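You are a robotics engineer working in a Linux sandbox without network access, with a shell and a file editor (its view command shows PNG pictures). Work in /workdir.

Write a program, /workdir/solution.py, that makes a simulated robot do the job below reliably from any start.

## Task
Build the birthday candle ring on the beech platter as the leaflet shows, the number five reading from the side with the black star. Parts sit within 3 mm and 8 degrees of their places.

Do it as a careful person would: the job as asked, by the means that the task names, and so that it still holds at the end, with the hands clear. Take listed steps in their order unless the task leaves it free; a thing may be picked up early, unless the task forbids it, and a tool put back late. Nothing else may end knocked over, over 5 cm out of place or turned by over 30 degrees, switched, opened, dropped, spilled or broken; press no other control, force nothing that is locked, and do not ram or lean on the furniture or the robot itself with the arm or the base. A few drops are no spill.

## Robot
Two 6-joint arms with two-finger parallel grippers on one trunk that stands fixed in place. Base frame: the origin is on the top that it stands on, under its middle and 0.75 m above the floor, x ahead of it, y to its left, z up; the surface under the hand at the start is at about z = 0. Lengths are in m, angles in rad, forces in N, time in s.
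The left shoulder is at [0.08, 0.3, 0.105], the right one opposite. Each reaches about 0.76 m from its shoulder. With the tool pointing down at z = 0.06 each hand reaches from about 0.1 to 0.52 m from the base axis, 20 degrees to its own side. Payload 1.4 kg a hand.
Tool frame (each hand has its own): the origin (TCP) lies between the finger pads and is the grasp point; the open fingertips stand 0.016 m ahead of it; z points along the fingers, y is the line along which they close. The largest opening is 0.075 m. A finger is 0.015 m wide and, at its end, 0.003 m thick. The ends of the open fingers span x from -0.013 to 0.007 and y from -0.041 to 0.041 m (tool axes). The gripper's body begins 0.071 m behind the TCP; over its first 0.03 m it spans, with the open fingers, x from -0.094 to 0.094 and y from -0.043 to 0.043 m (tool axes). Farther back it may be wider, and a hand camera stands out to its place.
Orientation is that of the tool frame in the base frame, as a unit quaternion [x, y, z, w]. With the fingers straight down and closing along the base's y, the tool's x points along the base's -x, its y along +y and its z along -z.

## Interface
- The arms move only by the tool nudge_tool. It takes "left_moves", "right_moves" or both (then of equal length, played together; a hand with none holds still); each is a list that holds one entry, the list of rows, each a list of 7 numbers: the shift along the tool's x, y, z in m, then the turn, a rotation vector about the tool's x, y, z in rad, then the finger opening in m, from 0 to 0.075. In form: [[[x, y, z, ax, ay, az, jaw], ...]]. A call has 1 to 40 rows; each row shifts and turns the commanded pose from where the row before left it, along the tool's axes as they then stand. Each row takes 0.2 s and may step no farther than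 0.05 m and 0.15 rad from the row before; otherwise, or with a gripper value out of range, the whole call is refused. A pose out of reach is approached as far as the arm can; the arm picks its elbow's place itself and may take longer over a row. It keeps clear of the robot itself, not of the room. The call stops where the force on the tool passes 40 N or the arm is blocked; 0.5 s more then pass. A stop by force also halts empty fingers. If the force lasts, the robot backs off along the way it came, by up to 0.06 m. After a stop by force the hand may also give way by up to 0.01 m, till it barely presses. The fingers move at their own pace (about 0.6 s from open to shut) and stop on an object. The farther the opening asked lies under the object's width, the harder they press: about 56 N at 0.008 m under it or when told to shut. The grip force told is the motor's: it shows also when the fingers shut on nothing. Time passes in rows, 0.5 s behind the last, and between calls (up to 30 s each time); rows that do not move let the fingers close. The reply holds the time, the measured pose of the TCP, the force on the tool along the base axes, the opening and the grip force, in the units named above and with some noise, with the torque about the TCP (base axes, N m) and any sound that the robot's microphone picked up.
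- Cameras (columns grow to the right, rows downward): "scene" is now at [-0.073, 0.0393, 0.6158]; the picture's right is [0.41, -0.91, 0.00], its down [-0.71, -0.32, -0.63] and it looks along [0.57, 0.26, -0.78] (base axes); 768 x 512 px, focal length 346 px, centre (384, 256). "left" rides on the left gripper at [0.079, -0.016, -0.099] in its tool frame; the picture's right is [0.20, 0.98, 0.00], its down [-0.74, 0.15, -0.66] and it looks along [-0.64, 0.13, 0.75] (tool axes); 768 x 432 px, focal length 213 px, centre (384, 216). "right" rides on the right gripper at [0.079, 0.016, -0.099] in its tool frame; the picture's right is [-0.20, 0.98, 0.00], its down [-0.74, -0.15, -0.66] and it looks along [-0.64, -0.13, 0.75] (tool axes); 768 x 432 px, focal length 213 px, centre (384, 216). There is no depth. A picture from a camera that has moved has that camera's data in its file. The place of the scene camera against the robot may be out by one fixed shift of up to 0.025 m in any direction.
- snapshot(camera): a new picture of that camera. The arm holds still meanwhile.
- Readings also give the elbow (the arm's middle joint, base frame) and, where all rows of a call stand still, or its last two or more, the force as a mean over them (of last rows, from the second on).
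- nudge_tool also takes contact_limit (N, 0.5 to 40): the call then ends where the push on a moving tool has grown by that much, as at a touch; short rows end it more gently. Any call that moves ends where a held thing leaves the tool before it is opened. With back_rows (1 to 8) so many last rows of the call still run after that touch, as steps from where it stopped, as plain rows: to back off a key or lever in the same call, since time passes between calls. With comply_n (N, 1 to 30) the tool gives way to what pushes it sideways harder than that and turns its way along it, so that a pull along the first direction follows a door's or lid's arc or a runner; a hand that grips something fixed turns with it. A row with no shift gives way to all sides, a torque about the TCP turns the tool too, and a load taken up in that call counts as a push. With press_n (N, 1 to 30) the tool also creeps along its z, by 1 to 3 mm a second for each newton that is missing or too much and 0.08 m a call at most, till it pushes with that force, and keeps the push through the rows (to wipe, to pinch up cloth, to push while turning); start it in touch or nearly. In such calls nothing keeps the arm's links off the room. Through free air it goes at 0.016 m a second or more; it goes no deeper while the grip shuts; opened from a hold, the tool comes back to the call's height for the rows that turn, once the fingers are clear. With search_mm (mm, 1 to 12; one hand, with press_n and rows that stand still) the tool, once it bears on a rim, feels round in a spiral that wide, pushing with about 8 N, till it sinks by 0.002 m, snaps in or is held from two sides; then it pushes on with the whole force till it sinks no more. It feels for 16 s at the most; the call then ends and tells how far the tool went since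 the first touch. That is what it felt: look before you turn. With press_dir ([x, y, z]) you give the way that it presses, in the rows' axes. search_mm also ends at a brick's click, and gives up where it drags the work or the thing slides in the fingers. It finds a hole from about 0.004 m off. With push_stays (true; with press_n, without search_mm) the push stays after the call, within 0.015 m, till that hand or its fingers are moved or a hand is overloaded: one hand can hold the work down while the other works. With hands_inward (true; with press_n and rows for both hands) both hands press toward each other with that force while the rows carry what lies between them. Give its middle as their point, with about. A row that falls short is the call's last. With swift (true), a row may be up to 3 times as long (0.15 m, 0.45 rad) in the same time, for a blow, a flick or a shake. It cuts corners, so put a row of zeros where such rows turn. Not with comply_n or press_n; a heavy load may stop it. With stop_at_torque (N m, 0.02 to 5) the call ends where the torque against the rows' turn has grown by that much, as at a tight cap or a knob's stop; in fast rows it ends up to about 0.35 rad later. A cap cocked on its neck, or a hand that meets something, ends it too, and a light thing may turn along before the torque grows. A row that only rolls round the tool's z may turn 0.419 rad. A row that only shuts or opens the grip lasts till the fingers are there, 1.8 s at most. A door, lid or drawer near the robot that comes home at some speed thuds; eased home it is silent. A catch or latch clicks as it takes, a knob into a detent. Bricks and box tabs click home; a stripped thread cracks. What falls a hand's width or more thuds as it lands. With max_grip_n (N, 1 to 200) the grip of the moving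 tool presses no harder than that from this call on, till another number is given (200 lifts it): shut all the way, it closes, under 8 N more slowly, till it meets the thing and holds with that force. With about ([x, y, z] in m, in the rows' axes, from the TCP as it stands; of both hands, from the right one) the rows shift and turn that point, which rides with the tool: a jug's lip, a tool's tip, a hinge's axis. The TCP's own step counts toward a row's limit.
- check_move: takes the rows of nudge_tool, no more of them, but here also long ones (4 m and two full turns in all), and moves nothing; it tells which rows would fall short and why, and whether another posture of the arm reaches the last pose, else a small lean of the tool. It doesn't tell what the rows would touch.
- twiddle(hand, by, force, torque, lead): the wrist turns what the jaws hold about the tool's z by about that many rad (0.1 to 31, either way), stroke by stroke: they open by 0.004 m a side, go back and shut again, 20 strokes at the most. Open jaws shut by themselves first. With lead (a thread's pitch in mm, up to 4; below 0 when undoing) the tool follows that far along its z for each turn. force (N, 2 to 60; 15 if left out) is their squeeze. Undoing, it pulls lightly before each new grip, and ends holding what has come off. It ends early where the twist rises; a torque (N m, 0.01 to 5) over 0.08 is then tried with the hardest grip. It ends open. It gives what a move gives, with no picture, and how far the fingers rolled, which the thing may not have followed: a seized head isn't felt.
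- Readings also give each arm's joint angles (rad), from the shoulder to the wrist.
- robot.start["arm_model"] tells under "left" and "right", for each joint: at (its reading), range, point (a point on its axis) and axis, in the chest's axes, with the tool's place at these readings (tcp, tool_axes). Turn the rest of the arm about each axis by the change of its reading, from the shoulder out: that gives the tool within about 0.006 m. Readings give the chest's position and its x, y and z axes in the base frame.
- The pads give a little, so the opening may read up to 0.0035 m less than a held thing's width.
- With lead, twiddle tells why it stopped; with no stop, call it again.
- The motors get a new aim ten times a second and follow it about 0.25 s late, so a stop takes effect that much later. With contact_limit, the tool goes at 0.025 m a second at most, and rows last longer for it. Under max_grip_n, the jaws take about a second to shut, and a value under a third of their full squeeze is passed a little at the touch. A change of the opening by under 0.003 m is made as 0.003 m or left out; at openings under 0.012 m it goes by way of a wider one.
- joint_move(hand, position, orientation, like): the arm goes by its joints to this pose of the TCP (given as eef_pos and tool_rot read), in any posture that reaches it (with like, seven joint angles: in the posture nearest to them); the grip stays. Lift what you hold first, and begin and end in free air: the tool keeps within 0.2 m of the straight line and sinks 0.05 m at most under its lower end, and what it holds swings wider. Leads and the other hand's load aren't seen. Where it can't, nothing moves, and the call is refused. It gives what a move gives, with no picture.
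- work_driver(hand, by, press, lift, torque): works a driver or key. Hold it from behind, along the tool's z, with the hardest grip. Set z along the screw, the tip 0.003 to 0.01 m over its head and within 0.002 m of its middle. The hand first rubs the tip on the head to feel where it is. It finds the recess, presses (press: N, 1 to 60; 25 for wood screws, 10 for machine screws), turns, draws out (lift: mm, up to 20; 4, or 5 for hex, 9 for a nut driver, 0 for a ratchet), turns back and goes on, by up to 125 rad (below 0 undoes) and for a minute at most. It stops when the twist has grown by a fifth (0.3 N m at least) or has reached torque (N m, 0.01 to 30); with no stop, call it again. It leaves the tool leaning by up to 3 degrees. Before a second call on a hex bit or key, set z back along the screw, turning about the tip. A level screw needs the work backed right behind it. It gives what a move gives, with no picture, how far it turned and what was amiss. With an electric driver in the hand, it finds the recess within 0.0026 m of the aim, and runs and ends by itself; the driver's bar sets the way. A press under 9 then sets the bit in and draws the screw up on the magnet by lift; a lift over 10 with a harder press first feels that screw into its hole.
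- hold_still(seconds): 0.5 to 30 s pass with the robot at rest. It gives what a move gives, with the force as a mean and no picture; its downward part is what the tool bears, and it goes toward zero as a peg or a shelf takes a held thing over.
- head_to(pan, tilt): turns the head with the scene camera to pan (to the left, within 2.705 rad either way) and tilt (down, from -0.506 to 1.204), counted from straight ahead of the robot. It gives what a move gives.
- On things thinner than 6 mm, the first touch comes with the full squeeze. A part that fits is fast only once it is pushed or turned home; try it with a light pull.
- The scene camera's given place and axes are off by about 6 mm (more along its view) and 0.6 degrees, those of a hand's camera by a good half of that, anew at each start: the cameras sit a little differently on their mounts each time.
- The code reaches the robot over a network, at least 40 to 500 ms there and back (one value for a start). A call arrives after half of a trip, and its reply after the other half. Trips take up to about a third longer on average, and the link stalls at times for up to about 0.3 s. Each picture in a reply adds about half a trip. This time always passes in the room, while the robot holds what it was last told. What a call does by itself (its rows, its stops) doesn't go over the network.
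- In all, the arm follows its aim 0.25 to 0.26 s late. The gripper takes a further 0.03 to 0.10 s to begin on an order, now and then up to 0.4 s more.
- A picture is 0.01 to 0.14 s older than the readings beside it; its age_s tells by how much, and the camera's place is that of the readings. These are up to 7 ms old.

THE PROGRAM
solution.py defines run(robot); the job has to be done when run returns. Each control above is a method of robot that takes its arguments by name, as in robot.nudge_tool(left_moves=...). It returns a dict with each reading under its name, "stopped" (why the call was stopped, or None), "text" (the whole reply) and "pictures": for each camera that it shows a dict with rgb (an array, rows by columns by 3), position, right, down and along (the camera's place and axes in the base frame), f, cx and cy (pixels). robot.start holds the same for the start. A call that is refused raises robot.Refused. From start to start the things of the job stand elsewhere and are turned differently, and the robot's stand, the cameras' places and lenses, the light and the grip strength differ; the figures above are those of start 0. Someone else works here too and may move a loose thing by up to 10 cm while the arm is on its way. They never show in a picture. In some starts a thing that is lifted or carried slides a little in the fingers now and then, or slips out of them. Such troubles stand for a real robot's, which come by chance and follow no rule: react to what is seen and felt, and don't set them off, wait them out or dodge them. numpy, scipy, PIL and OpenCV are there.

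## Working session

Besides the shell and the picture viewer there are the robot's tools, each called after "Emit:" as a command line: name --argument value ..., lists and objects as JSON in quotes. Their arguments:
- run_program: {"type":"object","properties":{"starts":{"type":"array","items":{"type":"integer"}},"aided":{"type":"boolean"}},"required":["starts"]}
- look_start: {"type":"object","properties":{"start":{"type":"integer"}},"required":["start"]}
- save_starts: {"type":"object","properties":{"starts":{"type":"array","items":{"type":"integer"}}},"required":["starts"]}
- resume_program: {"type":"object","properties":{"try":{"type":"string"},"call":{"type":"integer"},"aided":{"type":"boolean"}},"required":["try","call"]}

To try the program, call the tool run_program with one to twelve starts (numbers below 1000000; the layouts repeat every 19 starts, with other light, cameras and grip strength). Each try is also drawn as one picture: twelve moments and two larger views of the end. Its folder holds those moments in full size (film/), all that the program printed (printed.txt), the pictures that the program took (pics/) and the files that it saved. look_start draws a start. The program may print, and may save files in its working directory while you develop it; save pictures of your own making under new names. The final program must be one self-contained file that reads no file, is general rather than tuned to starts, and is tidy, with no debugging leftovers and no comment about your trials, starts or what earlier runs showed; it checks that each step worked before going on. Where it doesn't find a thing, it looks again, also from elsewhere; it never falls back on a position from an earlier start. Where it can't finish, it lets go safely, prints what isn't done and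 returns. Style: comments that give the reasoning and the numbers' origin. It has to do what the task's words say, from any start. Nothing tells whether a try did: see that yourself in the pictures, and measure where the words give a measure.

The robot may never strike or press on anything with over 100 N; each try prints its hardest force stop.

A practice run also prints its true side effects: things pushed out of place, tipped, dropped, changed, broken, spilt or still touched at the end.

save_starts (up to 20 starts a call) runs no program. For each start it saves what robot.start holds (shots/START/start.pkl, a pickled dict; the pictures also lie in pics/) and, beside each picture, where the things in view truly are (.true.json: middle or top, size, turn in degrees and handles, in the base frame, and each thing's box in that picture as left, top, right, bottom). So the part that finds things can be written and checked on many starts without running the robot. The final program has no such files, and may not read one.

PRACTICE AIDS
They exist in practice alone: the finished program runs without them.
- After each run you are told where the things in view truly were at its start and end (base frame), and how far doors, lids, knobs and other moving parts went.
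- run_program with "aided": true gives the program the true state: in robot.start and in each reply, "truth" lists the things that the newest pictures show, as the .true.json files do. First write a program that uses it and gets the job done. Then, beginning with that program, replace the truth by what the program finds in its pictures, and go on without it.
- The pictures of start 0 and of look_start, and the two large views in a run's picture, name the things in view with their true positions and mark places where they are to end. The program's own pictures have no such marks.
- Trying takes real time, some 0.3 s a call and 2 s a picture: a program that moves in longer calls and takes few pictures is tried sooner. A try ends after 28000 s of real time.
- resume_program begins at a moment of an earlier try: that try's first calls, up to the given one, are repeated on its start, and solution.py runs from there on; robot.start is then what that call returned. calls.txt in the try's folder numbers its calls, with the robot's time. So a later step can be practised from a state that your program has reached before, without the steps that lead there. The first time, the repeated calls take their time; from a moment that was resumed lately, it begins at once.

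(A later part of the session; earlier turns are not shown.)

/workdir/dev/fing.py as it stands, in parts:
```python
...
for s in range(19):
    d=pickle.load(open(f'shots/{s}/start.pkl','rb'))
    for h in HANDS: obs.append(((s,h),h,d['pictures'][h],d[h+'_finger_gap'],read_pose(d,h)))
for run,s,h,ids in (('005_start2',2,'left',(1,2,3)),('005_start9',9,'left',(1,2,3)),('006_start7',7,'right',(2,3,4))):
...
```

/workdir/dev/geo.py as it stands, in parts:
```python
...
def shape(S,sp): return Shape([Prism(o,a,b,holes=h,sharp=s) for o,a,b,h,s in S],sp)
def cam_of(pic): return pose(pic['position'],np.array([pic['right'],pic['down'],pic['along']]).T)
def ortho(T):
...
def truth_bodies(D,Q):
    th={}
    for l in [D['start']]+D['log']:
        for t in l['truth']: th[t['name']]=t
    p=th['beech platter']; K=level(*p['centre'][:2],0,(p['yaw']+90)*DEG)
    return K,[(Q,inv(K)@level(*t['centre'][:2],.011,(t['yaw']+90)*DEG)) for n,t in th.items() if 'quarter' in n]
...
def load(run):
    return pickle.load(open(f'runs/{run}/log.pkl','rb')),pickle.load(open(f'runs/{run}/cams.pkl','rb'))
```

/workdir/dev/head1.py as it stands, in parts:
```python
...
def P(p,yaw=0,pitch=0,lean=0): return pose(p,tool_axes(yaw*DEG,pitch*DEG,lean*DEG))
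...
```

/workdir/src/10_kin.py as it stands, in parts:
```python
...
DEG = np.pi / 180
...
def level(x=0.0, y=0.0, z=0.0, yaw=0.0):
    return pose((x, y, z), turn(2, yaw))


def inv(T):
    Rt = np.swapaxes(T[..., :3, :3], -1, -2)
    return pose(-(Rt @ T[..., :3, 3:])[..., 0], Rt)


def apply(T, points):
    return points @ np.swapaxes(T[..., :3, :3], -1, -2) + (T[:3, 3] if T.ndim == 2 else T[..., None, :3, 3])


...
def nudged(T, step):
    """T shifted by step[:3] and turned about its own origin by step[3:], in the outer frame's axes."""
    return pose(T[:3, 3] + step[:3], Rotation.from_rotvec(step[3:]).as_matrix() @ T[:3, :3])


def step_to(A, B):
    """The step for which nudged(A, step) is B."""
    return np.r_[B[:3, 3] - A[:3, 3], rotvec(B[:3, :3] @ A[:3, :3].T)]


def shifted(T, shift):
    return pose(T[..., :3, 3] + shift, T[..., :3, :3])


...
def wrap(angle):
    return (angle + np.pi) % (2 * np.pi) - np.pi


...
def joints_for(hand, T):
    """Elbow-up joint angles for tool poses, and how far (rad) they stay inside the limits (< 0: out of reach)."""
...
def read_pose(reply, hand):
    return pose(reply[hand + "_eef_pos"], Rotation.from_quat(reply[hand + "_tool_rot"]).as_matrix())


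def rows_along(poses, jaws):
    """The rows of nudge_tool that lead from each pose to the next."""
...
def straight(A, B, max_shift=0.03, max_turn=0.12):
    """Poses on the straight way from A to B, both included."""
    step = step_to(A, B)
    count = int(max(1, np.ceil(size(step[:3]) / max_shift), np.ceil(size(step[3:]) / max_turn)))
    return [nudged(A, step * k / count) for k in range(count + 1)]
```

View /workdir/v/a.png

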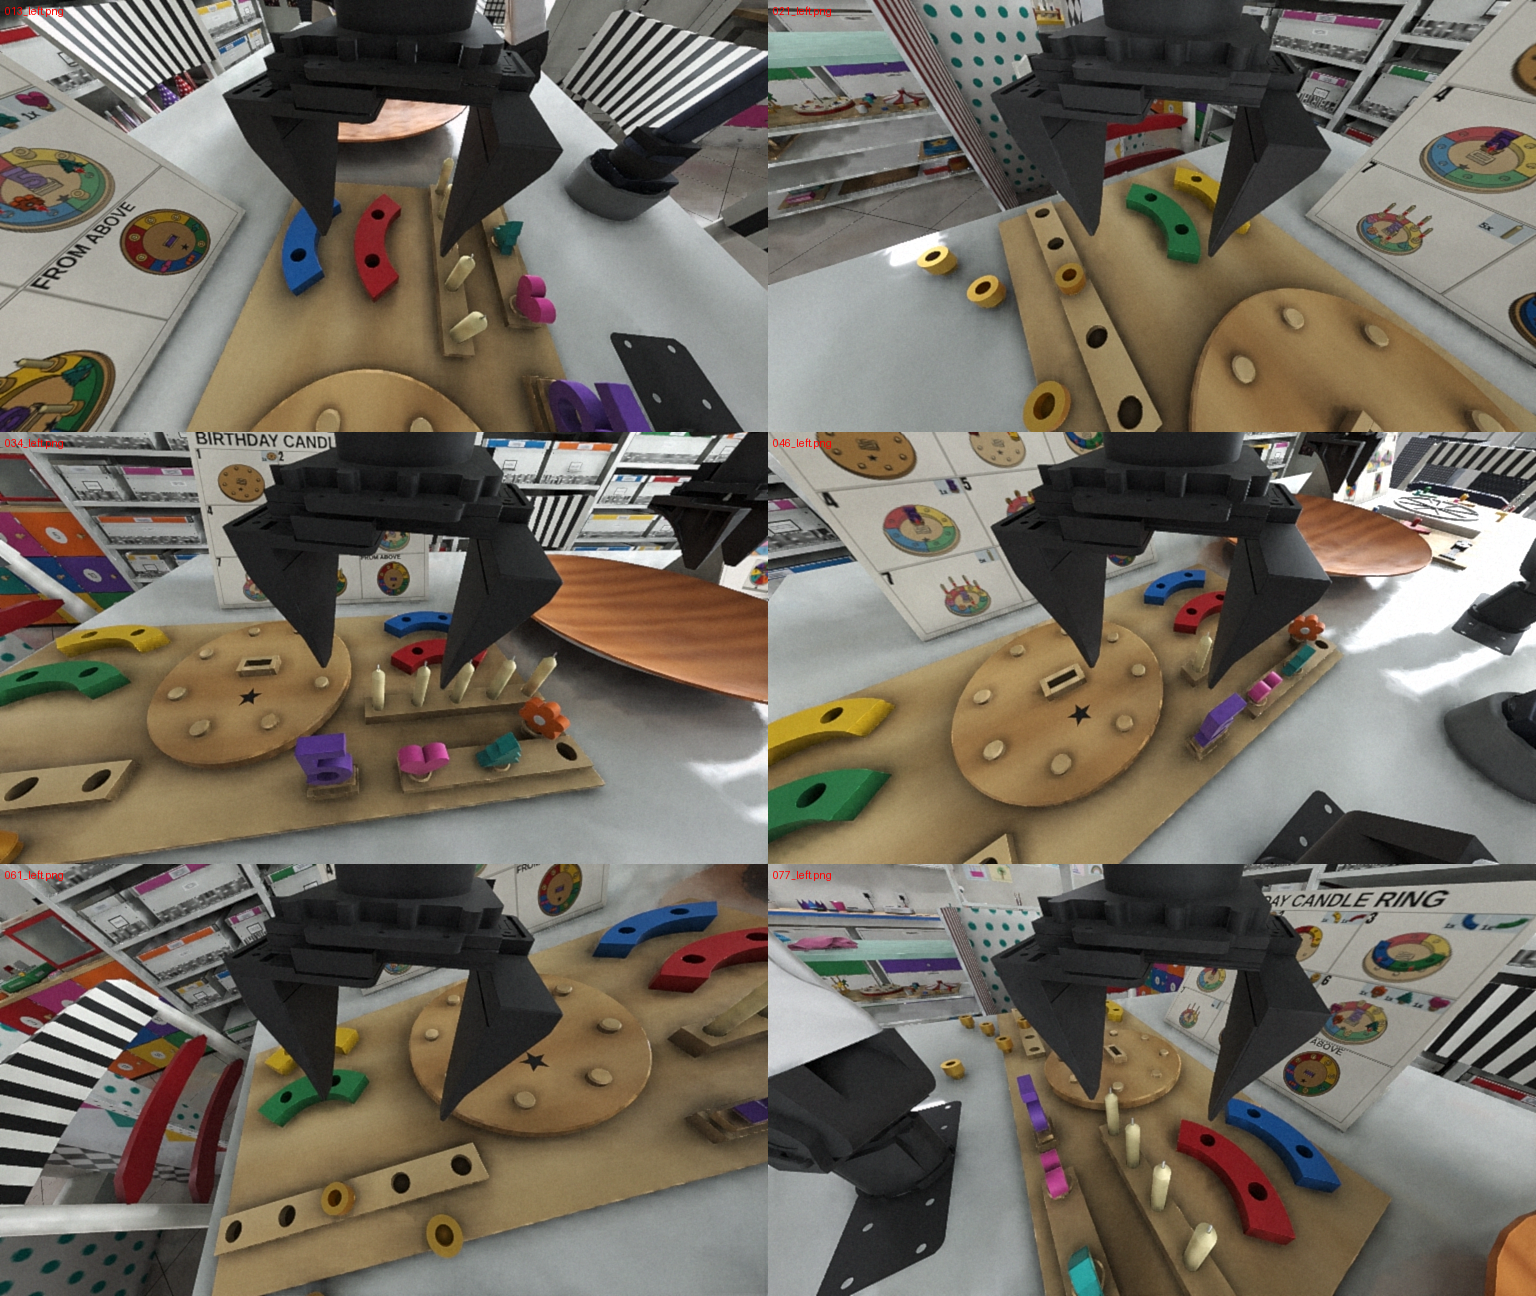

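```bash
cd /workdir; cat > dev/fric.py <<'E'
exec(open('/workdir/dev/geo.py').read())
for r in ('005_start2','005_start9','006_start7'):
    D=pickle.load(open(f'runs/{r}/log.pkl','rb'))
    print(r)
    for h,qa,qb,T,ja,F in D['moves'][3:26]:
        q=joints_for(h,T)[0]; d=qb-qa
        print(h[0],' '.join('%5d'%(x*1e3) for x in d),' | ',' '.join('%5.1f'%(x*1e3) for x in q-qb),' | ',np.round(qb,1),F)
E
python3 dev/fric.py
```

```text
005_start2
l     0     0     0     0     0     0  |   -0.3   0.0  -0.5   0.4   0.0   0.3  |  [-0.   0.4  1.3  1.4 -0.   0. ] [-0.4, 0.6, 0.1]
l  -550  -266   357   -30    43 -1221  |    0.9   5.6  -5.5   4.2  -3.9   5.3  |  [-0.6  0.2  1.6  1.4  0.  -1.2] [-1.5, 0.9, -0.3]
l  1432  -501   434  -219    73  1797  |   -1.9   0.7  -5.5   8.4  -0.5  -2.3  |  [ 0.9 -0.3  2.1  1.2  0.1  0.6] [1.4, 0.9, 2.0]
l  -463   528  -376   160  -367   284  |   -5.4   0.1  -5.1   1.7   6.0   4.7  |  [ 0.4  0.2  1.7  1.3 -0.3  0.9] [-3.2, -2.5, -1.2]
l   439    47   -97   -60   239 -1005  |   -0.7  -3.2  -4.1   9.3  -2.6   5.0  |  [ 0.9  0.2  1.6  1.3 -0.  -0.1] [-2.6, -2.4, -2.4]
l  -506  -107   180  -161   315  -965  |   -2.2   5.2  -8.7   8.3   0.2   4.3  |  [ 0.3  0.1  1.8  1.1  0.3 -1.1] [-3.1, 0.2, -1.5]
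l   167  -292   136   201  -257  1128  |    0.4   4.8  -4.5  -0.7   2.6  -2.6  |  [ 0.5 -0.2  1.9  1.3  0.   0. ] [0.9, 1.1, -1.5]
l  -784   138  -110     5   207  1225  |    2.9  -5.1  -1.0   5.9  -6.3 -10.5  |  [-0.3 -0.   1.8  1.3  0.2  1.3] [-2.1, 2.1, -1.9]
l   654  -112    69    43   -78 -1684  |    0.7   4.4  -7.6   2.4   7.9   3.5  |  [ 0.4 -0.1  1.9  1.4  0.2 -0.4] [2.6, 0.4, 1.5]
l  -834  -187   168   -58  -141   505  |   -3.3   6.4 -11.2  11.2   6.9  -3.0  |  [-0.4 -0.3  2.   1.3  0.   0.1] [2.6, 0.3, 1.0]
l  1211   250  -169   -86   -12  1142  |   -0.8   7.8 -11.7   9.4   2.3  -5.0  |  [ 0.8 -0.1  1.9  1.2  0.   1.2] [-2.2, -2.4, -2.6]
l -1080   157  -212   166     5 -1887  |   -0.6  -6.1   8.6  -5.9  -0.0   3.0  |  [-0.3  0.1  1.6  1.4  0.  -0.7] [-3.4, 2.5, -2.3]
l   551    65   -18   -19   -25  1173  |   -4.9   0.8  -4.4   3.7   6.5  -1.4  |  [ 0.2  0.2  1.6  1.4 -0.   0.5] [-4.5, -0.3, -2.7]
l  -339  -375   347    68     4 -1272  |   -6.1   1.8  -4.9   1.9   1.9   7.9  |  [-0.1 -0.2  2.   1.4  0.  -0.8] [3.8, 0.2, 1.7]
l   946    82   -33  -450  -133   954  |   -6.0  -1.1  -1.1   2.9   9.6  -4.0  |  [ 0.8 -0.1  1.9  1.  -0.1  0.2] [-1.7, -2.5, -2.0]
l -1451    35   -87   287   -32   835  |   -0.9  -1.2   0.7  -1.2   3.6  -2.9  |  [-0.6 -0.1  1.9  1.3 -0.2  1. ] [-2.6, 1.4, -2.3]
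l  1174  -156   134   -69   325 -1039  |   -1.5   0.4   0.3   2.2  -0.3   0.2  |  [ 0.6 -0.3  2.   1.2  0.2 -0. ] [0.9, -0.4, 1.7]
l  -388  -223   234   -82   193   319  |    6.4  -1.5  -0.3   1.2  -4.6 -11.9  |  [ 0.2 -0.5  2.2  1.1  0.4  0.3] [1.9, 0.9, 2.9]
l  -599   270  -329   336  -233  -512  |   -1.4  -2.2   6.5  -6.6   2.0   5.0  |  [-0.4 -0.2  1.9  1.5  0.1 -0.2] [-3.1, 1.2, -2.0]
l   952   228    17  -294   173  -796  |   -2.1  -4.3   6.1  -1.1   0.8   5.0  |  [ 0.5  0.   1.9  1.2  0.3 -1. ] [-1.5, -0.9, -0.5]
l  -375  -633   359   -10  -630  -170  |   -4.1   2.3  -5.9  -0.8  11.2   3.5  |  [ 0.2 -0.6  2.3  1.2 -0.3 -1.2] [1.5, 0.3, 1.2]
l  -320   209  -135   155   695  2545  |   -2.8   6.0  -3.9   1.0  -0.4  -5.3  |  [-0.2 -0.4  2.1  1.3  0.4  1.4] [-1.9, 0.9, -2.0]
l   882   333  -216   -75  -140 -2376  |   -6.9  -1.6   1.3   2.7   7.4   8.8  |  [ 0.7 -0.1  1.9  1.2  0.2 -1. ] [-0.5, -0.2, -0.9]
005_start9
l     0     0     0     0     0     0  |   -0.8  -1.3   2.7  -1.4   0.0   0.8  |  [-0.   0.4  1.3  1.4 -0.   0. ] [0.3, -0.9, -0.8]
l  -716  -847   726   -68   203  -350  |   -3.0   0.9   0.7   6.0  -0.6   9.8  |  [-0.7 -0.4  2.1  1.3  0.2 -0.3] [1.3, -0.3, 1.8]
l   129   603  -466   117  -160  -873  |   -1.8  -6.7  12.9 -12.9   5.6   7.5  |  [-0.6  0.2  1.6  1.4  0.  -1.2] [-3.2, 1.4, -2.1]
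l  1427  -559   481  -209    73  1799  |   -1.1   0.4  -1.6   3.9  -2.4  -4.5  |  [ 0.8 -0.4  2.1  1.2  0.1  0.6] [1.8, 0.6, 1.7]
l -1650   145   -65   148   -67  -965  |   -2.1   1.1   1.1  -3.4   4.3  15.5  |  [-0.8 -0.2  2.   1.4  0.  -0.4] [-1.3, 0.8, -0.1]
l  1186   414  -328    -2  -298  1250  |   -1.3  -4.4  -0.5  -1.2   8.9  -6.9  |  [ 0.4  0.2  1.7  1.3 -0.3  0.9] [1.2, 0.0, 0.3]
l   453    15   -58   -68   239 -1004  |    2.1  -3.7   4.3  -1.4  -5.9   4.3  |  [ 0.8  0.2  1.6  1.3 -0.  -0.1] [2.9, 2.8, 1.0]
l -1804  -447   418    34   271   421  |   -0.0  -1.6   1.7  -1.6  -2.2  -2.0  |  [-1.  -0.2  2.   1.3  0.3  0.3] [1.7, -2.1, 2.1]
l  1287   351  -255  -188    44 -1381  |    1.4  -4.7   4.2  -0.8  -4.6   3.4  |  [ 0.3  0.1  1.8  1.1  0.3 -1.1] [-3.2, 0.6, -2.1]
l   150  -290   127   207  -258  1122  |   -2.0   3.4  -1.6  -3.7   8.1  -3.5  |  [ 0.5 -0.2  1.9  1.3  0.   0. ] [3.0, 1.3, 1.8]
l  -131    25   -38    49   129  -453  |   -3.5   1.4  -0.4  -3.1  -0.3  10.0  |  [ 0.3 -0.2  1.9  1.4  0.2 -0.4] [-0.8, 0.1, -2.2]
l  -841  -138   131   -70  -141   498  |   -2.1   3.3  -1.5   1.6   3.4  -0.9  |  [-0.5 -0.3  2.   1.3  0.   0.1] [0.8, 0.7, -1.1]
l  1241   200  -129   -76   -13  1138  |   -0.3  -0.5   1.2  -1.6   2.1  -5.3  |  [ 0.7 -0.1  1.9  1.2  0.   1.2] [2.3, 2.1, 1.5]
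l -1091   195  -249   165     5 -1884  |    1.2   2.0  -2.8  -2.4   2.2   8.7  |  [-0.4  0.1  1.6  1.4  0.  -0.7] [-0.2, -0.4, -1.3]
l   550    47     0   -21   -25  1174  |   -3.4   1.6  -4.6   3.4   8.0  -2.4  |  [ 0.2  0.1  1.6  1.4 -0.   0.5] [0.0, -0.7, 0.2]
l -1173  -342   358   -14   203  -272  |   -0.3   3.5  -0.0   2.7   0.1  10.6  |  [-1.  -0.2  2.   1.4  0.2  0.2] [0.9, -2.3, 1.4]
l  1795    24   -25  -360  -334   -49  |   -2.2  -1.8   0.5   3.3   5.2  -5.6  |  [ 0.8 -0.2  2.   1.  -0.1  0.2] [-2.1, -1.5, -2.4]
l -1460   103  -147   276   -30   848  |    0.5   5.6  -5.9   0.4   6.5  -1.5  |  [-0.7 -0.1  1.8  1.3 -0.2  1. ] [-1.7, 1.9, -1.8]
l  1160  -223   189   -55   325 -1044  |   -4.8  -0.4  -1.0   2.3  -0.5   7.2  |  [ 0.5 -0.3  2.   1.2  0.2 -0. ] [3.7, -0.6, 2.1]
l  -410  -212   222   -79   194   322  |    1.0  -1.8   1.5  -0.7  -0.9  -5.8  |  [ 0.1 -0.5  2.2  1.1  0.4  0.3] [0.0, 2.1, -0.3]
l  -591   303  -349   320  -235  -523  |    3.1   3.8   0.5  -6.2   4.2   4.6  |  [-0.5 -0.2  1.9  1.5  0.1 -0.2] [-3.1, 0.5, -3.0]
l   977   181    61  -287   174  -781  |   -2.9  -4.1   0.3   0.0  -4.1   0.9  |  [ 0.5 -0.   1.9  1.2  0.3 -1. ] [-0.8, 0.0, 0.3]
l  -404  -600   327   -12  -631  -182  |   -4.7   2.2  -5.6   6.9  10.0  11.4  |  [ 0.1 -0.6  2.3  1.2 -0.3 -1.2] [2.0, 1.0, 2.3]
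006_start7
r     0     0     0     0     0     0  |    0.3   0.0  -0.5   0.4  -0.0  -0.3  |  [ 0.   0.4  1.3  1.4  0.  -0. ] [-0.2, -0.1, 0.5]
l  -553  -368   244   -42    11    25  |    0.3   3.1  -1.6   4.4  -3.1  -4.4  |  [-0.6  0.1  1.6  1.3  0.   0. ] [4.4, -1.6, 2.2]
r   683  -255   165   -81   -32  -151  |   -3.0   3.7   0.9   0.7   4.3   6.9  |  [ 0.7  0.2  1.4  1.4 -0.  -0.2] [3.6, 2.3, 3.1]
r   109  -310   410  -267   113   396  |   -0.6   0.8   1.7   2.5  -1.1  -5.4  |  [ 0.8 -0.1  1.8  1.1  0.1  0.2] [1.8, 1.0, 1.6]
r    36   295  -305    68  -295  -864  |   -0.7  -2.8   2.1  -3.8   5.4   6.8  |  [ 0.8  0.2  1.5  1.2 -0.2 -0.6] [-2.3, -3.7, -2.7]
r  -165  -587   552   -17   103   328  |    1.0   6.4  -6.7  -0.1  -4.6  -8.3  |  [ 0.7 -0.4  2.1  1.1 -0.1 -0.3] [1.8, 0.8, 2.7]
r   127   375  -279   236   107  -843  |   -0.7   0.1   4.6  -3.7  -5.6   6.0  |  [ 0.8 -0.   1.8  1.4 -0.  -1.1] [-2.3, -2.9, -1.7]
r  -231  -327   237   -39  -117   413  |    5.5  -1.5  -3.0   5.9   1.0  -8.0  |  [ 0.6 -0.4  2.1  1.3 -0.1 -0.7] [2.4, 0.1, 1.0]
r   609   311  -154  -247  -362  -388  |   -0.8   0.8  -2.6  10.6   7.2   4.0  |  [ 1.2 -0.1  1.9  1.1 -0.5 -1.1] [-0.7, -4.3, -2.2]
r  -130  -260   252   -54    32   141  |    2.9   0.5  -1.5  11.4  -4.3  -8.8  |  [ 1.  -0.3  2.1  1.  -0.4 -1. ] [-0.9, 3.5, 2.1]
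r  -281  -297   166    17    94   288  |    2.6  11.5 -13.2   4.8  -7.0 -10.0  |  [ 0.8 -0.6  2.3  1.1 -0.4 -0.7] [1.3, 2.6, 1.9]
r  -541   -10   -22    88   277   483  |   -0.8   4.9  -3.4  -1.5  -3.1  -6.8  |  [ 0.2 -0.6  2.3  1.1 -0.1 -0.2] [0.3, -0.3, -1.7]
r  1096   402  -172  -333  -482  -630  |   -3.3   0.3  -4.1   6.8   6.3   6.6  |  [ 1.3 -0.2  2.1  0.8 -0.6 -0.8] [0.2, 2.6, 1.0]
r  -121  -334   247    24    55   124  |    5.3  -4.7   2.2  -2.6  -6.1  -8.7  |  [ 1.2 -0.6  2.4  0.8 -0.5 -0.7] [-1.6, 3.4, 0.4]
r  -145  -255    48   291    46   -62  |   -5.8  -0.8  -0.8  -8.5  -4.0  19.8  |  [ 1.  -0.8  2.4  1.1 -0.5 -0.8] [-0.8, 0.7, 0.6]
r   355   340    42  -238     5  -215  |    0.0  -4.3  -2.5  12.7  -4.3   4.0  |  [ 1.4 -0.5  2.5  0.9 -0.5 -1. ] [0.8, -0.8, 0.0]
r    53   337  -270   -42   -14   -57  |   -3.2  -3.1   3.2   5.8   0.4   6.4  |  [ 1.5 -0.1  2.2  0.8 -0.5 -1. ] [0.8, -3.0, -1.2]
r  -603  -443   249   309   354   376  |    1.5   2.2  -3.9  -0.2  -4.7  -8.7  |  [ 0.9 -0.6  2.4  1.2 -0.1 -0.7] [-1.1, 1.2, -0.1]
r  -453    36   -38   137   109    96  |   28.5   2.6   2.4 -16.1 -13.0  -4.0  |  [ 0.4 -0.6  2.4  1.3 -0.  -0.6] [-2.0, 1.5, -1.7]
r   764   500  -506     5     0   457  |   28.1  -3.0  11.3 -10.9  -9.7 -11.9  |  [ 1.2 -0.   1.9  1.3 -0.  -0.1] [-1.1, -3.1, -2.0]
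r  -184  -321   284  -256   191   679  |   35.0  -1.8   6.2  -7.6 -21.0 -12.1  |  [ 1.  -0.4  2.2  1.   0.2  0.6] [-0.5, 0.9, 1.4]
r   195   338  -264  -103   -59  -188  |   31.3   2.2   2.8  -2.2 -10.9   3.7  |  [ 1.2 -0.   1.9  0.9  0.1  0.4] [-0.1, -1.7, -0.4]
r   164  -134    85   373  -131   904  |   28.9   4.5   4.2 -10.1 -12.1  -6.4  |  [ 1.3 -0.2  2.   1.3 -0.   1.3] [1.2, 1.6, 2.1]
```

```bash
cd /workdir; cat > dev/lay.py <<'E'
exec(open('/workdir/dev/geo.py').read())
import glob
for s in range(19):
    th=[]
    for f in glob.glob(f'shots/{s}/pics/*.true.json'):
        for t in json.load(open(f))['things']:
            if not any(u['name']==t['name'] and u['centre']==t['centre'] for u in th): th.append(t)
    p=[t for t in th if t['name']=='beech platter'][0]; K=level(*p['centre'][:2],0,(p['yaw']+90)*DEG)
    out=[]
    for t in th:
        c=apply(inv(K),np.array(t['centre']))*1e3
        if 'platter' in t['name']: continue
        if t['name']=='birthday candle' and abs(c[0]+66)<4: out.append('c'); continue
        out.append('%s(%d,%d,%d y%d%s)'%(t['name'].replace('candle ','').split()[0][:4],*c,wrap((t['yaw']-p['yaw'])*DEG)/DEG,' t%d'%t['tilt'] if t['tilt'] else ''))
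    d=pickle.load(open(f'shots/{s}/start.pkl','rb'))
    print(s,p['centre'][:2],p['yaw'],'f',[round(d['pictures'][c]['f'],1) for c in('scene','left','right')],np.round(d['pictures']['scene']['position'],3),d['head pan, tilt'],'\n   ',' '.join(sorted(out)))
E
python3 dev/lay.py
```

```text
0 [0.313, 0.155] -89.0 f [346.4, 213.4, 213.4] [-0.07  0.04  0.62] [0.424, 0.89] 
    blue(93,-233,20 y0) c c c c c cup(-112,317,24 y0) cup(-175,122,13 y-99) cup(-195,326,13 y13) flow(-129,-316,36 y0) gree(10,234,20 y0) hear(-130,-170,34 y0) red(13,-234,20 y0) tree(-130,-243,38 y0) yell(90,235,20 y0)
1 [0.3, 0.445] -90.0 f [299.0, 213.4, 213.4] [-0.08  0.04  0.61] [0.431, 0.948] 
    blue(93,-235,20 y0) c c c c c cup(-155,222,24 y127) cup(-173,111,13 y-145) cup(-182,351,13 y-66) cup(-187,274,13 y29) cup(-195,156,12 y-178 t90) gree(13,235,20 y0) hear(184,-277,23 y45) red(13,-235,20 y0) yell(93,235,20 y0)
2 [0.315, 0.366] -89.0 f [367.8, 213.4, 213.4] [-0.09  0.04  0.61] [0.545, 0.991] 
    blue(94,-234,20 y0) c c c c c cup(-111,208,24 y0) cup(-152,131,24 y-95) cup(-178,243,13 y-144) cup(-215,304,13 y-9) cup(-226,100,13 y-60) gree(11,234,20 y0) hear(-129,-170,34 y0) red(14,-235,20 y0) yell(91,235,20 y0)
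3 [0.3, 0.345] -90.0 f [395.7, 213.4, 213.4] [-0.1   0.06  0.6 ] [0.719, 1.023] 
    blue(93,-235,20 y0) c c c c c cup(-109,318,24 y0) cup(-136,217,24 y165) cup(-161,371,12 y-83 t90) cup(-183,116,12 y-180 t90) cup(163,31,12 y179 t90) gree(13,235,20 y0) hear(71,-135,34 y-94) red(13,-235,20 y0) yell(93,235,20 y0)
4 [0.312, 0.348] -91.0 f [357.5, 213.4, 213.4] [-0.1   0.07  0.61] [0.815, 0.915] 
    blue(99,-224,20 y179) c c c c c cup(-154,272,24 y117) cup(-157,219,24 y143) cup(-199,348,13 y-90) cup(-227,256,13 y-107) cup(-244,202,13 y125) gree(11,235,20 y0) hear(-132,-170,34 y0) red(12,-234,20 y0) yell(91,234,20 y0)
5 [0.3, 0.445] -90.0 f [302.8, 213.4, 213.4] [-0.11  0.06  0.6 ] [0.827, 1.07] 
    blue(93,-235,20 y0) c c c c c cup(-145,149,24 y-6) cup(-188,327,13 y-131) cup(-192,245,12 y0 t90) cup(-194,183,12 y0 t90) cup(-205,148,13 y29) gree(13,235,20 y0) hear(-131,-169,34 y0) red(13,-235,20 y0) yell(93,235,20 y0)
6 [0.32, 0.355] -92.0 f [292.1, 213.4, 213.4] [-0.09  0.06  0.61] [0.74, 0.941] 
    blue(137,-267,20 y93) c c c c c cup(-109,102,24 y0) cup(-137,142,24 y165) cup(-137,363,12 y90 t92) cup(-156,259,24 y-22) cup(-225,137,13 y122) gree(12,235,20 y0) hear(-131,-169,34 y0) red(13,-234,20 y0) yell(91,235,20 y0)
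7 [0.3, 0.045] -90.0 f [340.6, 213.4, 213.4] [-0.07  0.01  0.62] [0.112, 0.89] 
    blue(129,-216,20 y0) c c c c c cup(-156,237,24 y-129) cup(-184,117,13 y18) cup(-189,179,12 y0 t90) cup(172,-49,12 y179 t90) gree(13,235,20 y0) hear(-131,-169,34 y0) red(21,-202,20 y-15) tree(-131,-243,38 y0) yell(93,235,20 y0)
8 [0.3, 0.445] -90.0 f [302.0, 213.4, 213.4] [-0.11  0.06  0.6 ] [0.862, 1.091] 
    blue(93,-235,20 y0) c c c c c cup(-154,358,13 y117) cup(-179,150,13 y-109) cup(-185,197,12 y-178 t90) cup(-217,104,13 y179) cup(-225,225,13 y-29) gree(13,235,20 y0) hear(155,-121,23 y-6) red(13,-235,20 y0) yell(93,235,20 y0)
9 [0.306, 0.353] -89.0 f [311.4, 213.4, 213.4] [-0.1   0.06  0.61] [0.824, 0.99] 
    blue(103,-201,20 y2) c c c c c cup(-157,132,24 y112) cup(-188,309,13 y38) cup(-195,254,13 y-15) cup(-196,357,13 y157) cup(-216,104,13 y42) gree(13,234,20 y0) hear(-132,-169,34 y0) red(-9,-211,20 y-6) yell(93,234,20 y0)
10 [0.3, 0.345] -90.0 f [304.9, 213.4, 213.4] [-0.1   0.07  0.61] [0.864, 0.908] 
    blue(88,-263,20 y0) c c c c c cup(-156,162,24 y162) cup(-185,99,13 y-176) cup(-188,219,12 y160 t90) cup(-196,309,12 y2 t90) cup(-211,228,13 y89) gree(13,235,20 y0) hear(166,-256,23 y-74) red(13,-235,20 y0) yell(93,235,20 y0)
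11 [0.304, 0.456] -89.0 f [291.5, 213.4, 213.4] [-0.08  0.06  0.62] [0.611, 0.874] 
    blue(155,-288,18 y104 t7) c c c c c cup(-136,179,24 y-82) cup(-152,292,24 y-171) cup(-158,105,24 y-63) cup(-182,353,13 y-9) cup(-197,165,13 y18) gree(14,234,20 y0) hear(-132,-168,34 y0) red(51,-179,20 y112) yell(94,234,20 y0)
12 [0.32, 0.371] -90.0 f [333.5, 213.4, 213.4] [-0.09  0.04  0.6 ] [0.473, 1.068] 
    blue(90,-236,20 y0) c c c c c cup(-140,103,24 y-67) cup(-175,175,13 y-26) cup(-230,250,13 y147) cup(-241,81,13 y-63) cup(-247,203,13 y114) gree(14,235,20 y0) hear(-133,-168,34 y0) red(11,-235,20 y0) yell(93,234,20 y0)
13 [0.3, 0.345] -90.0 f [387.7, 213.4, 213.4] [-0.09  0.04  0.6 ] [0.515, 1.019] 
    blue(103,-243,20 y-17) c c c c c cup(-109,102,24 y0) cup(-128,369,13 y-137) cup(-177,234,13 y-65) cup(-194,326,12 y0 t90) cup(-199,170,13 y153) gree(13,235,20 y0) hear(-131,-169,34 y0) red(13,-235,20 y0) yell(93,235,20 y0)
14 [0.3, 0.445] -90.0 f [332.7, 213.4, 213.4] [-0.1   0.07  0.62] [0.862, 0.85] 
    blue(172,-261,17 y83 t6) c c c c c cup(-145,180,24 y-71) cup(-178,127,13 y-149) cup(-192,323,12 y0 t90) cup(-219,235,13 y67) cup(-229,179,13 y-67) gree(13,235,20 y0) hear(-131,-169,34 y0) red(13,-235,20 y0) yell(93,235,20 y0)
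15 [0.305, 0.451] -90.0 f [311.7, 213.4, 213.4] [-0.1   0.06  0.61] [0.768, 0.955] 
    blue(125,-229,20 y-9) c c c c c cup(-152,235,24 y-95) cup(-157,119,24 y-17) cup(-186,172,13 y94) cup(-203,315,13 y-131) cup(-218,259,13 y-88) gree(11,235,20 y0) hear(-131,-170,34 y0) red(14,-235,20 y0) yell(91,235,20 y0)
16 [0.3, 0.345] -90.0 f [394.6, 213.4, 213.4] [-0.08  0.05  0.62] [0.529, 0.883] 
    blue(93,-235,20 y0) c c c c c cup(-146,145,24 y33) cup(-154,368,12 y-90 t90) cup(-183,214,12 y0 t90) cup(-190,283,13 y94) cup(159,-14,13 y22) gree(13,235,20 y0) hear(-131,-169,34 y0) red(4,-259,20 y178) yell(93,235,20 y0)
17 [0.311, 0.355] -90.0 f [308.8, 213.4, 213.4] [-0.08  0.06  0.61] [0.625, 0.906] 
    blue(147,-291,19 y86 t8) c c c c c cup(-143,239,24 y-176) cup(-155,149,24 y94) cup(-169,293,13 y-75 t4) cup(-223,183,13 y-71) cup(-232,228,13 y-165) gree(14,234,20 y0) hear(-133,-169,34 y0) red(32,-198,20 y78) yell(94,234,20 y0)
18 [0.3, 0.345] -90.0 f [352.4, 213.4, 213.4] [-0.1   0.07  0.61] [0.846, 0.983] 
    blue(93,-235,20 y0) c c c c c cup(-141,243,24 y150) cup(-152,127,24 y63) cup(-163,348,13 y0 t4) cup(-186,298,13 y153) cup(-193,222,13 y-84) gree(13,235,20 y0) hear(-131,-169,34 y0) red(13,-235,20 y0) yell(93,235,20 y0)
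```

```bash
cd /workdir
cat src/10_kin.py dev/head1.py > solution.py; cat >> solution.py <<'E'
def run(robot):
    import io,contextlib
    with contextlib.redirect_stdout(open('out.txt','w')): go(robot)
def go(robot):
    np.set_printoptions(precision=1,suppress=True,linewidth=170)
    h='left'; st=dict(C=read_pose(robot.start,h),jaw=.075)
    def send(Ts,goal,tag,**k):
        r=robot.nudge_tool(left_moves=[rows_along(Ts,st['jaw'])],**k); st['C']=Ts[-1]; T=read_pose(r,h); e=step_to(goal,T); c=step_to(Ts[-1],T)
        print(tag,'t',r['time_s'],'err',e[:3]*1e3,e[3:]/DEG,'vs cmd',c[:3]*1e3,c[3:]/DEG,r['left_contact_force'],r.get('left_mean force'),r['stopped'],flush=True); return T,r
    p=[t for t in robot.start['truth'] if 'platter' in t['name']][0]['centre']
    for B in (P([p[0]-.05,p[1]-.05,.1],-30),P([p[0]+.05,p[1]+.03,.09],20,10),P([p[0]-.06,p[1]+.06,.11],80,0)):
        T,r=send(straight(st['C'],B),B,'go')
        T,r=send([st['C']]*3,B,'still')
        for i in range(5):
            T,r=send([st['C'],nudged(st['C'],np.r_[step_to(T,B)[:3],0,0,0])],B,'fix')
        for i in range(6):
            B=shifted(B,[0,0,-.003]); T,r=send([st['C'],shifted(st['C'],[0,0,-.003])],B,'down3')
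        for d in ([.001,0,0],[.001,0,0],[-.001,0,0],[-.001,0,0],[0,.001,0],[0,.001,0],[0,-.001,0],[0,-.001,0]):
            B=shifted(B,d); T,r=send([st['C'],shifted(st['C'],d)],B,'side%s'%d)
        r=robot.joint_move(hand=h,position=list(B[:3,3]),orientation=list(Rotation.from_matrix(B[:3,:3]).as_quat())); e=step_to(B,read_pose(r,h)); st['C']=B
        print('jm',r['time_s'],e[:3]*1e3,e[3:]/DEG)
    print(r['text'])
    st['jaw']=0; B=P([p[0]-.045,p[1]+.03,.065],0); T,r=send(straight(st['C'],B)+[B]*3,B,'go')
    for i in range(14):
        B=shifted(B,[0,0,-.003]); T,r=send([st['C'],B],B,'push3')
        if r['stopped']: print(r['text']); break
    B=shifted(B,[0,0,.042]); T,r=send(straight(st['C'],B),B,'up')
    for cl in (3,8):
        D=shifted(B,[0,0,-.04]); T,r=send(straight(B,D,.004),D,'cl%d'%cl,contact_limit=cl); print(r['text'])
        st['C']=T; T,r=send([T,T],T,'still'); U=shifted(T,[0,0,.02]); T,r=send([st['C'],U],U,'up'); B=U
    D=shifted(B,[0,0,-.018]); T,r=send(straight(B,D,.004),D,'near')
    for n in (5,15,25):
        T,r=send([D]*11,D,'press%d'%n,press_n=n); print(r['text']); T,r=send([D]*2,D,'still')
    U=shifted(D,[0,0,.03]); send([D,U],U,'up')
E
python3 -c "import solution"
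```

```text
(no output)
```

Emit:
run_program --starts '[2,12]' --aided true

```text
start 2: the program ran to its end; ended at 95 s after 95 calls; force stops 1, the hardest at 46 N; side effects: none; picture: runs/007_start2/film.png
truly, at the start (base frame, m): beech platter middle [0.315, 0.366, 0.026], turned -89.0 degrees; red ring quarter middle [0.334, 0.131, 0.02], turned -89.0 degrees; yellow ring quarter middle [0.402, 0.603, 0.02], turned -89.0 degrees; green ring quarter middle [0.322, 0.601, 0.02], turned -89.0 degrees; blue ring quarter middle [0.414, 0.133, 0.02], turned -89.0 degrees; candle cup middle [0.16, 0.495, 0.024], turned 175.0 degrees; birthday candle middle [0.253, 0.224, 0.047], turned -89.0 degrees; candle cup middle [0.132, 0.606, 0.013], turned 126.0 degrees; birthday candle middle [0.254, 0.18, 0.047], turned -89.0 degrees; candle cup middle [0.2, 0.573, 0.024], turned -89.0 degrees; birthday candle middle [0.255, 0.136, 0.047], turned -89.0 degrees; candle cup middle [0.094, 0.667, 0.013], turned -98.0 degrees; birthday candle middle [0.256, 0.092, 0.047], turned -89.0 degrees; candle cup middle [0.087, 0.463, 0.013], turned -150.0 degrees; birthday candle middle [0.257, 0.048, 0.047], turned -89.0 degrees; heart figure middle [0.188, 0.193, 0.034], turned -89.0 degrees
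truly, at the end (base frame, m): beech platter middle [0.315, 0.366, 0.026], turned -89.0 degrees; red ring quarter middle [0.334, 0.131, 0.02], turned -89.0 degrees; yellow ring quarter middle [0.402, 0.603, 0.02], turned -89.0 degrees; green ring quarter middle [0.322, 0.601, 0.02], turned -89.0 degrees; blue ring quarter middle [0.414, 0.133, 0.02], turned -89.0 degrees; birthday candle middle [0.253, 0.224, 0.047], turned -89.0 degrees; candle cup middle [0.132, 0.606, 0.013], turned 126.0 degrees; birthday candle middle [0.254, 0.18, 0.047], turned -89.0 degrees; birthday candle middle [0.255, 0.136, 0.047], turned -89.0 degrees; candle cup middle [0.094, 0.667, 0.013], turned -98.0 degrees; birthday candle middle [0.256, 0.092, 0.047], turned -89.0 degrees; candle cup middle [0.087, 0.463, 0.013], turned -150.0 degrees; birthday candle middle [0.257, 0.048, 0.047], turned -89.0 degrees; heart figure middle [0.188, 0.193, 0.034], turned -89.0 degrees; tree figure middle [0.189, 0.12, 0.038], turned -89.0 degrees; flower figure middle [0.217, 0.064, 0.036], turned -155.0 degrees

start 12: the program ran to its end; ended at 117 s after 95 calls; force stops 1, the hardest at 44 N; side effects: none; picture: runs/007_start12/film.png
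truly, at the start (base frame, m): beech platter middle [0.32, 0.371, 0.026], turned -90.0 degrees; red ring quarter middle [0.331, 0.136, 0.02], turned -90.0 degrees; yellow ring quarter middle [0.414, 0.605, 0.02], turned -90.0 degrees; green ring quarter middle [0.334, 0.606, 0.02], turned -90.0 degrees; blue ring quarter middle [0.411, 0.135, 0.02], turned -90.0 degrees; candle cup middle [0.073, 0.575, 0.013], turned 24.0 degrees; birthday candle middle [0.253, 0.231, 0.047], turned -90.0 degrees; candle cup middle [0.09, 0.621, 0.013], turned 57.0 degrees; birthday candle middle [0.253, 0.187, 0.047], turned -90.0 degrees; candle cup middle [0.145, 0.546, 0.013], turned -116.0 degrees; birthday candle middle [0.253, 0.143, 0.047], turned -90.0 degrees; candle cup middle [0.079, 0.452, 0.013], turned -154.0 degrees; birthday candle middle [0.252, 0.099, 0.047], turned -90.0 degrees; candle cup middle [0.18, 0.475, 0.024], turned -157.0 degrees; birthday candle middle [0.252, 0.055, 0.047], turned -90.0 degrees; heart figure middle [0.187, 0.202, 0.034], turned -90.0 degrees
truly, at the end (base frame, m): beech platter middle [0.32, 0.371, 0.026], turned -90.0 degrees; red ring quarter middle [0.331, 0.136, 0.02], turned -90.0 degrees; yellow ring quarter middle [0.414, 0.605, 0.02], turned -90.0 degrees; green ring quarter middle [0.334, 0.606, 0.02], turned -90.0 degrees; blue ring quarter middle [0.411, 0.135, 0.02], turned -90.0 degrees; candle cup middle [0.073, 0.575, 0.013], turned 24.0 degrees; birthday candle middle [0.253, 0.231, 0.047], turned -90.0 degrees; candle cup middle [0.09, 0.621, 0.013], turned 57.0 degrees; birthday candle middle [0.253, 0.187, 0.047], turned -90.0 degrees; candle cup middle [0.145, 0.546, 0.013], turned -116.0 degrees; birthday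 candle middle [0.253, 0.143, 0.047], turned -90.0 degrees; candle cup middle [0.079, 0.452, 0.013], turned -154.0 degrees; birthday candle middle [0.252, 0.099, 0.047], turned -90.0 degrees; birthday candle middle [0.252, 0.055, 0.047], turned -90.0 degrees; heart figure middle [0.187, 0.202, 0.034], turned -90.0 degrees; tree figure middle [0.186, 0.129, 0.038], turned -90.0 degrees
```

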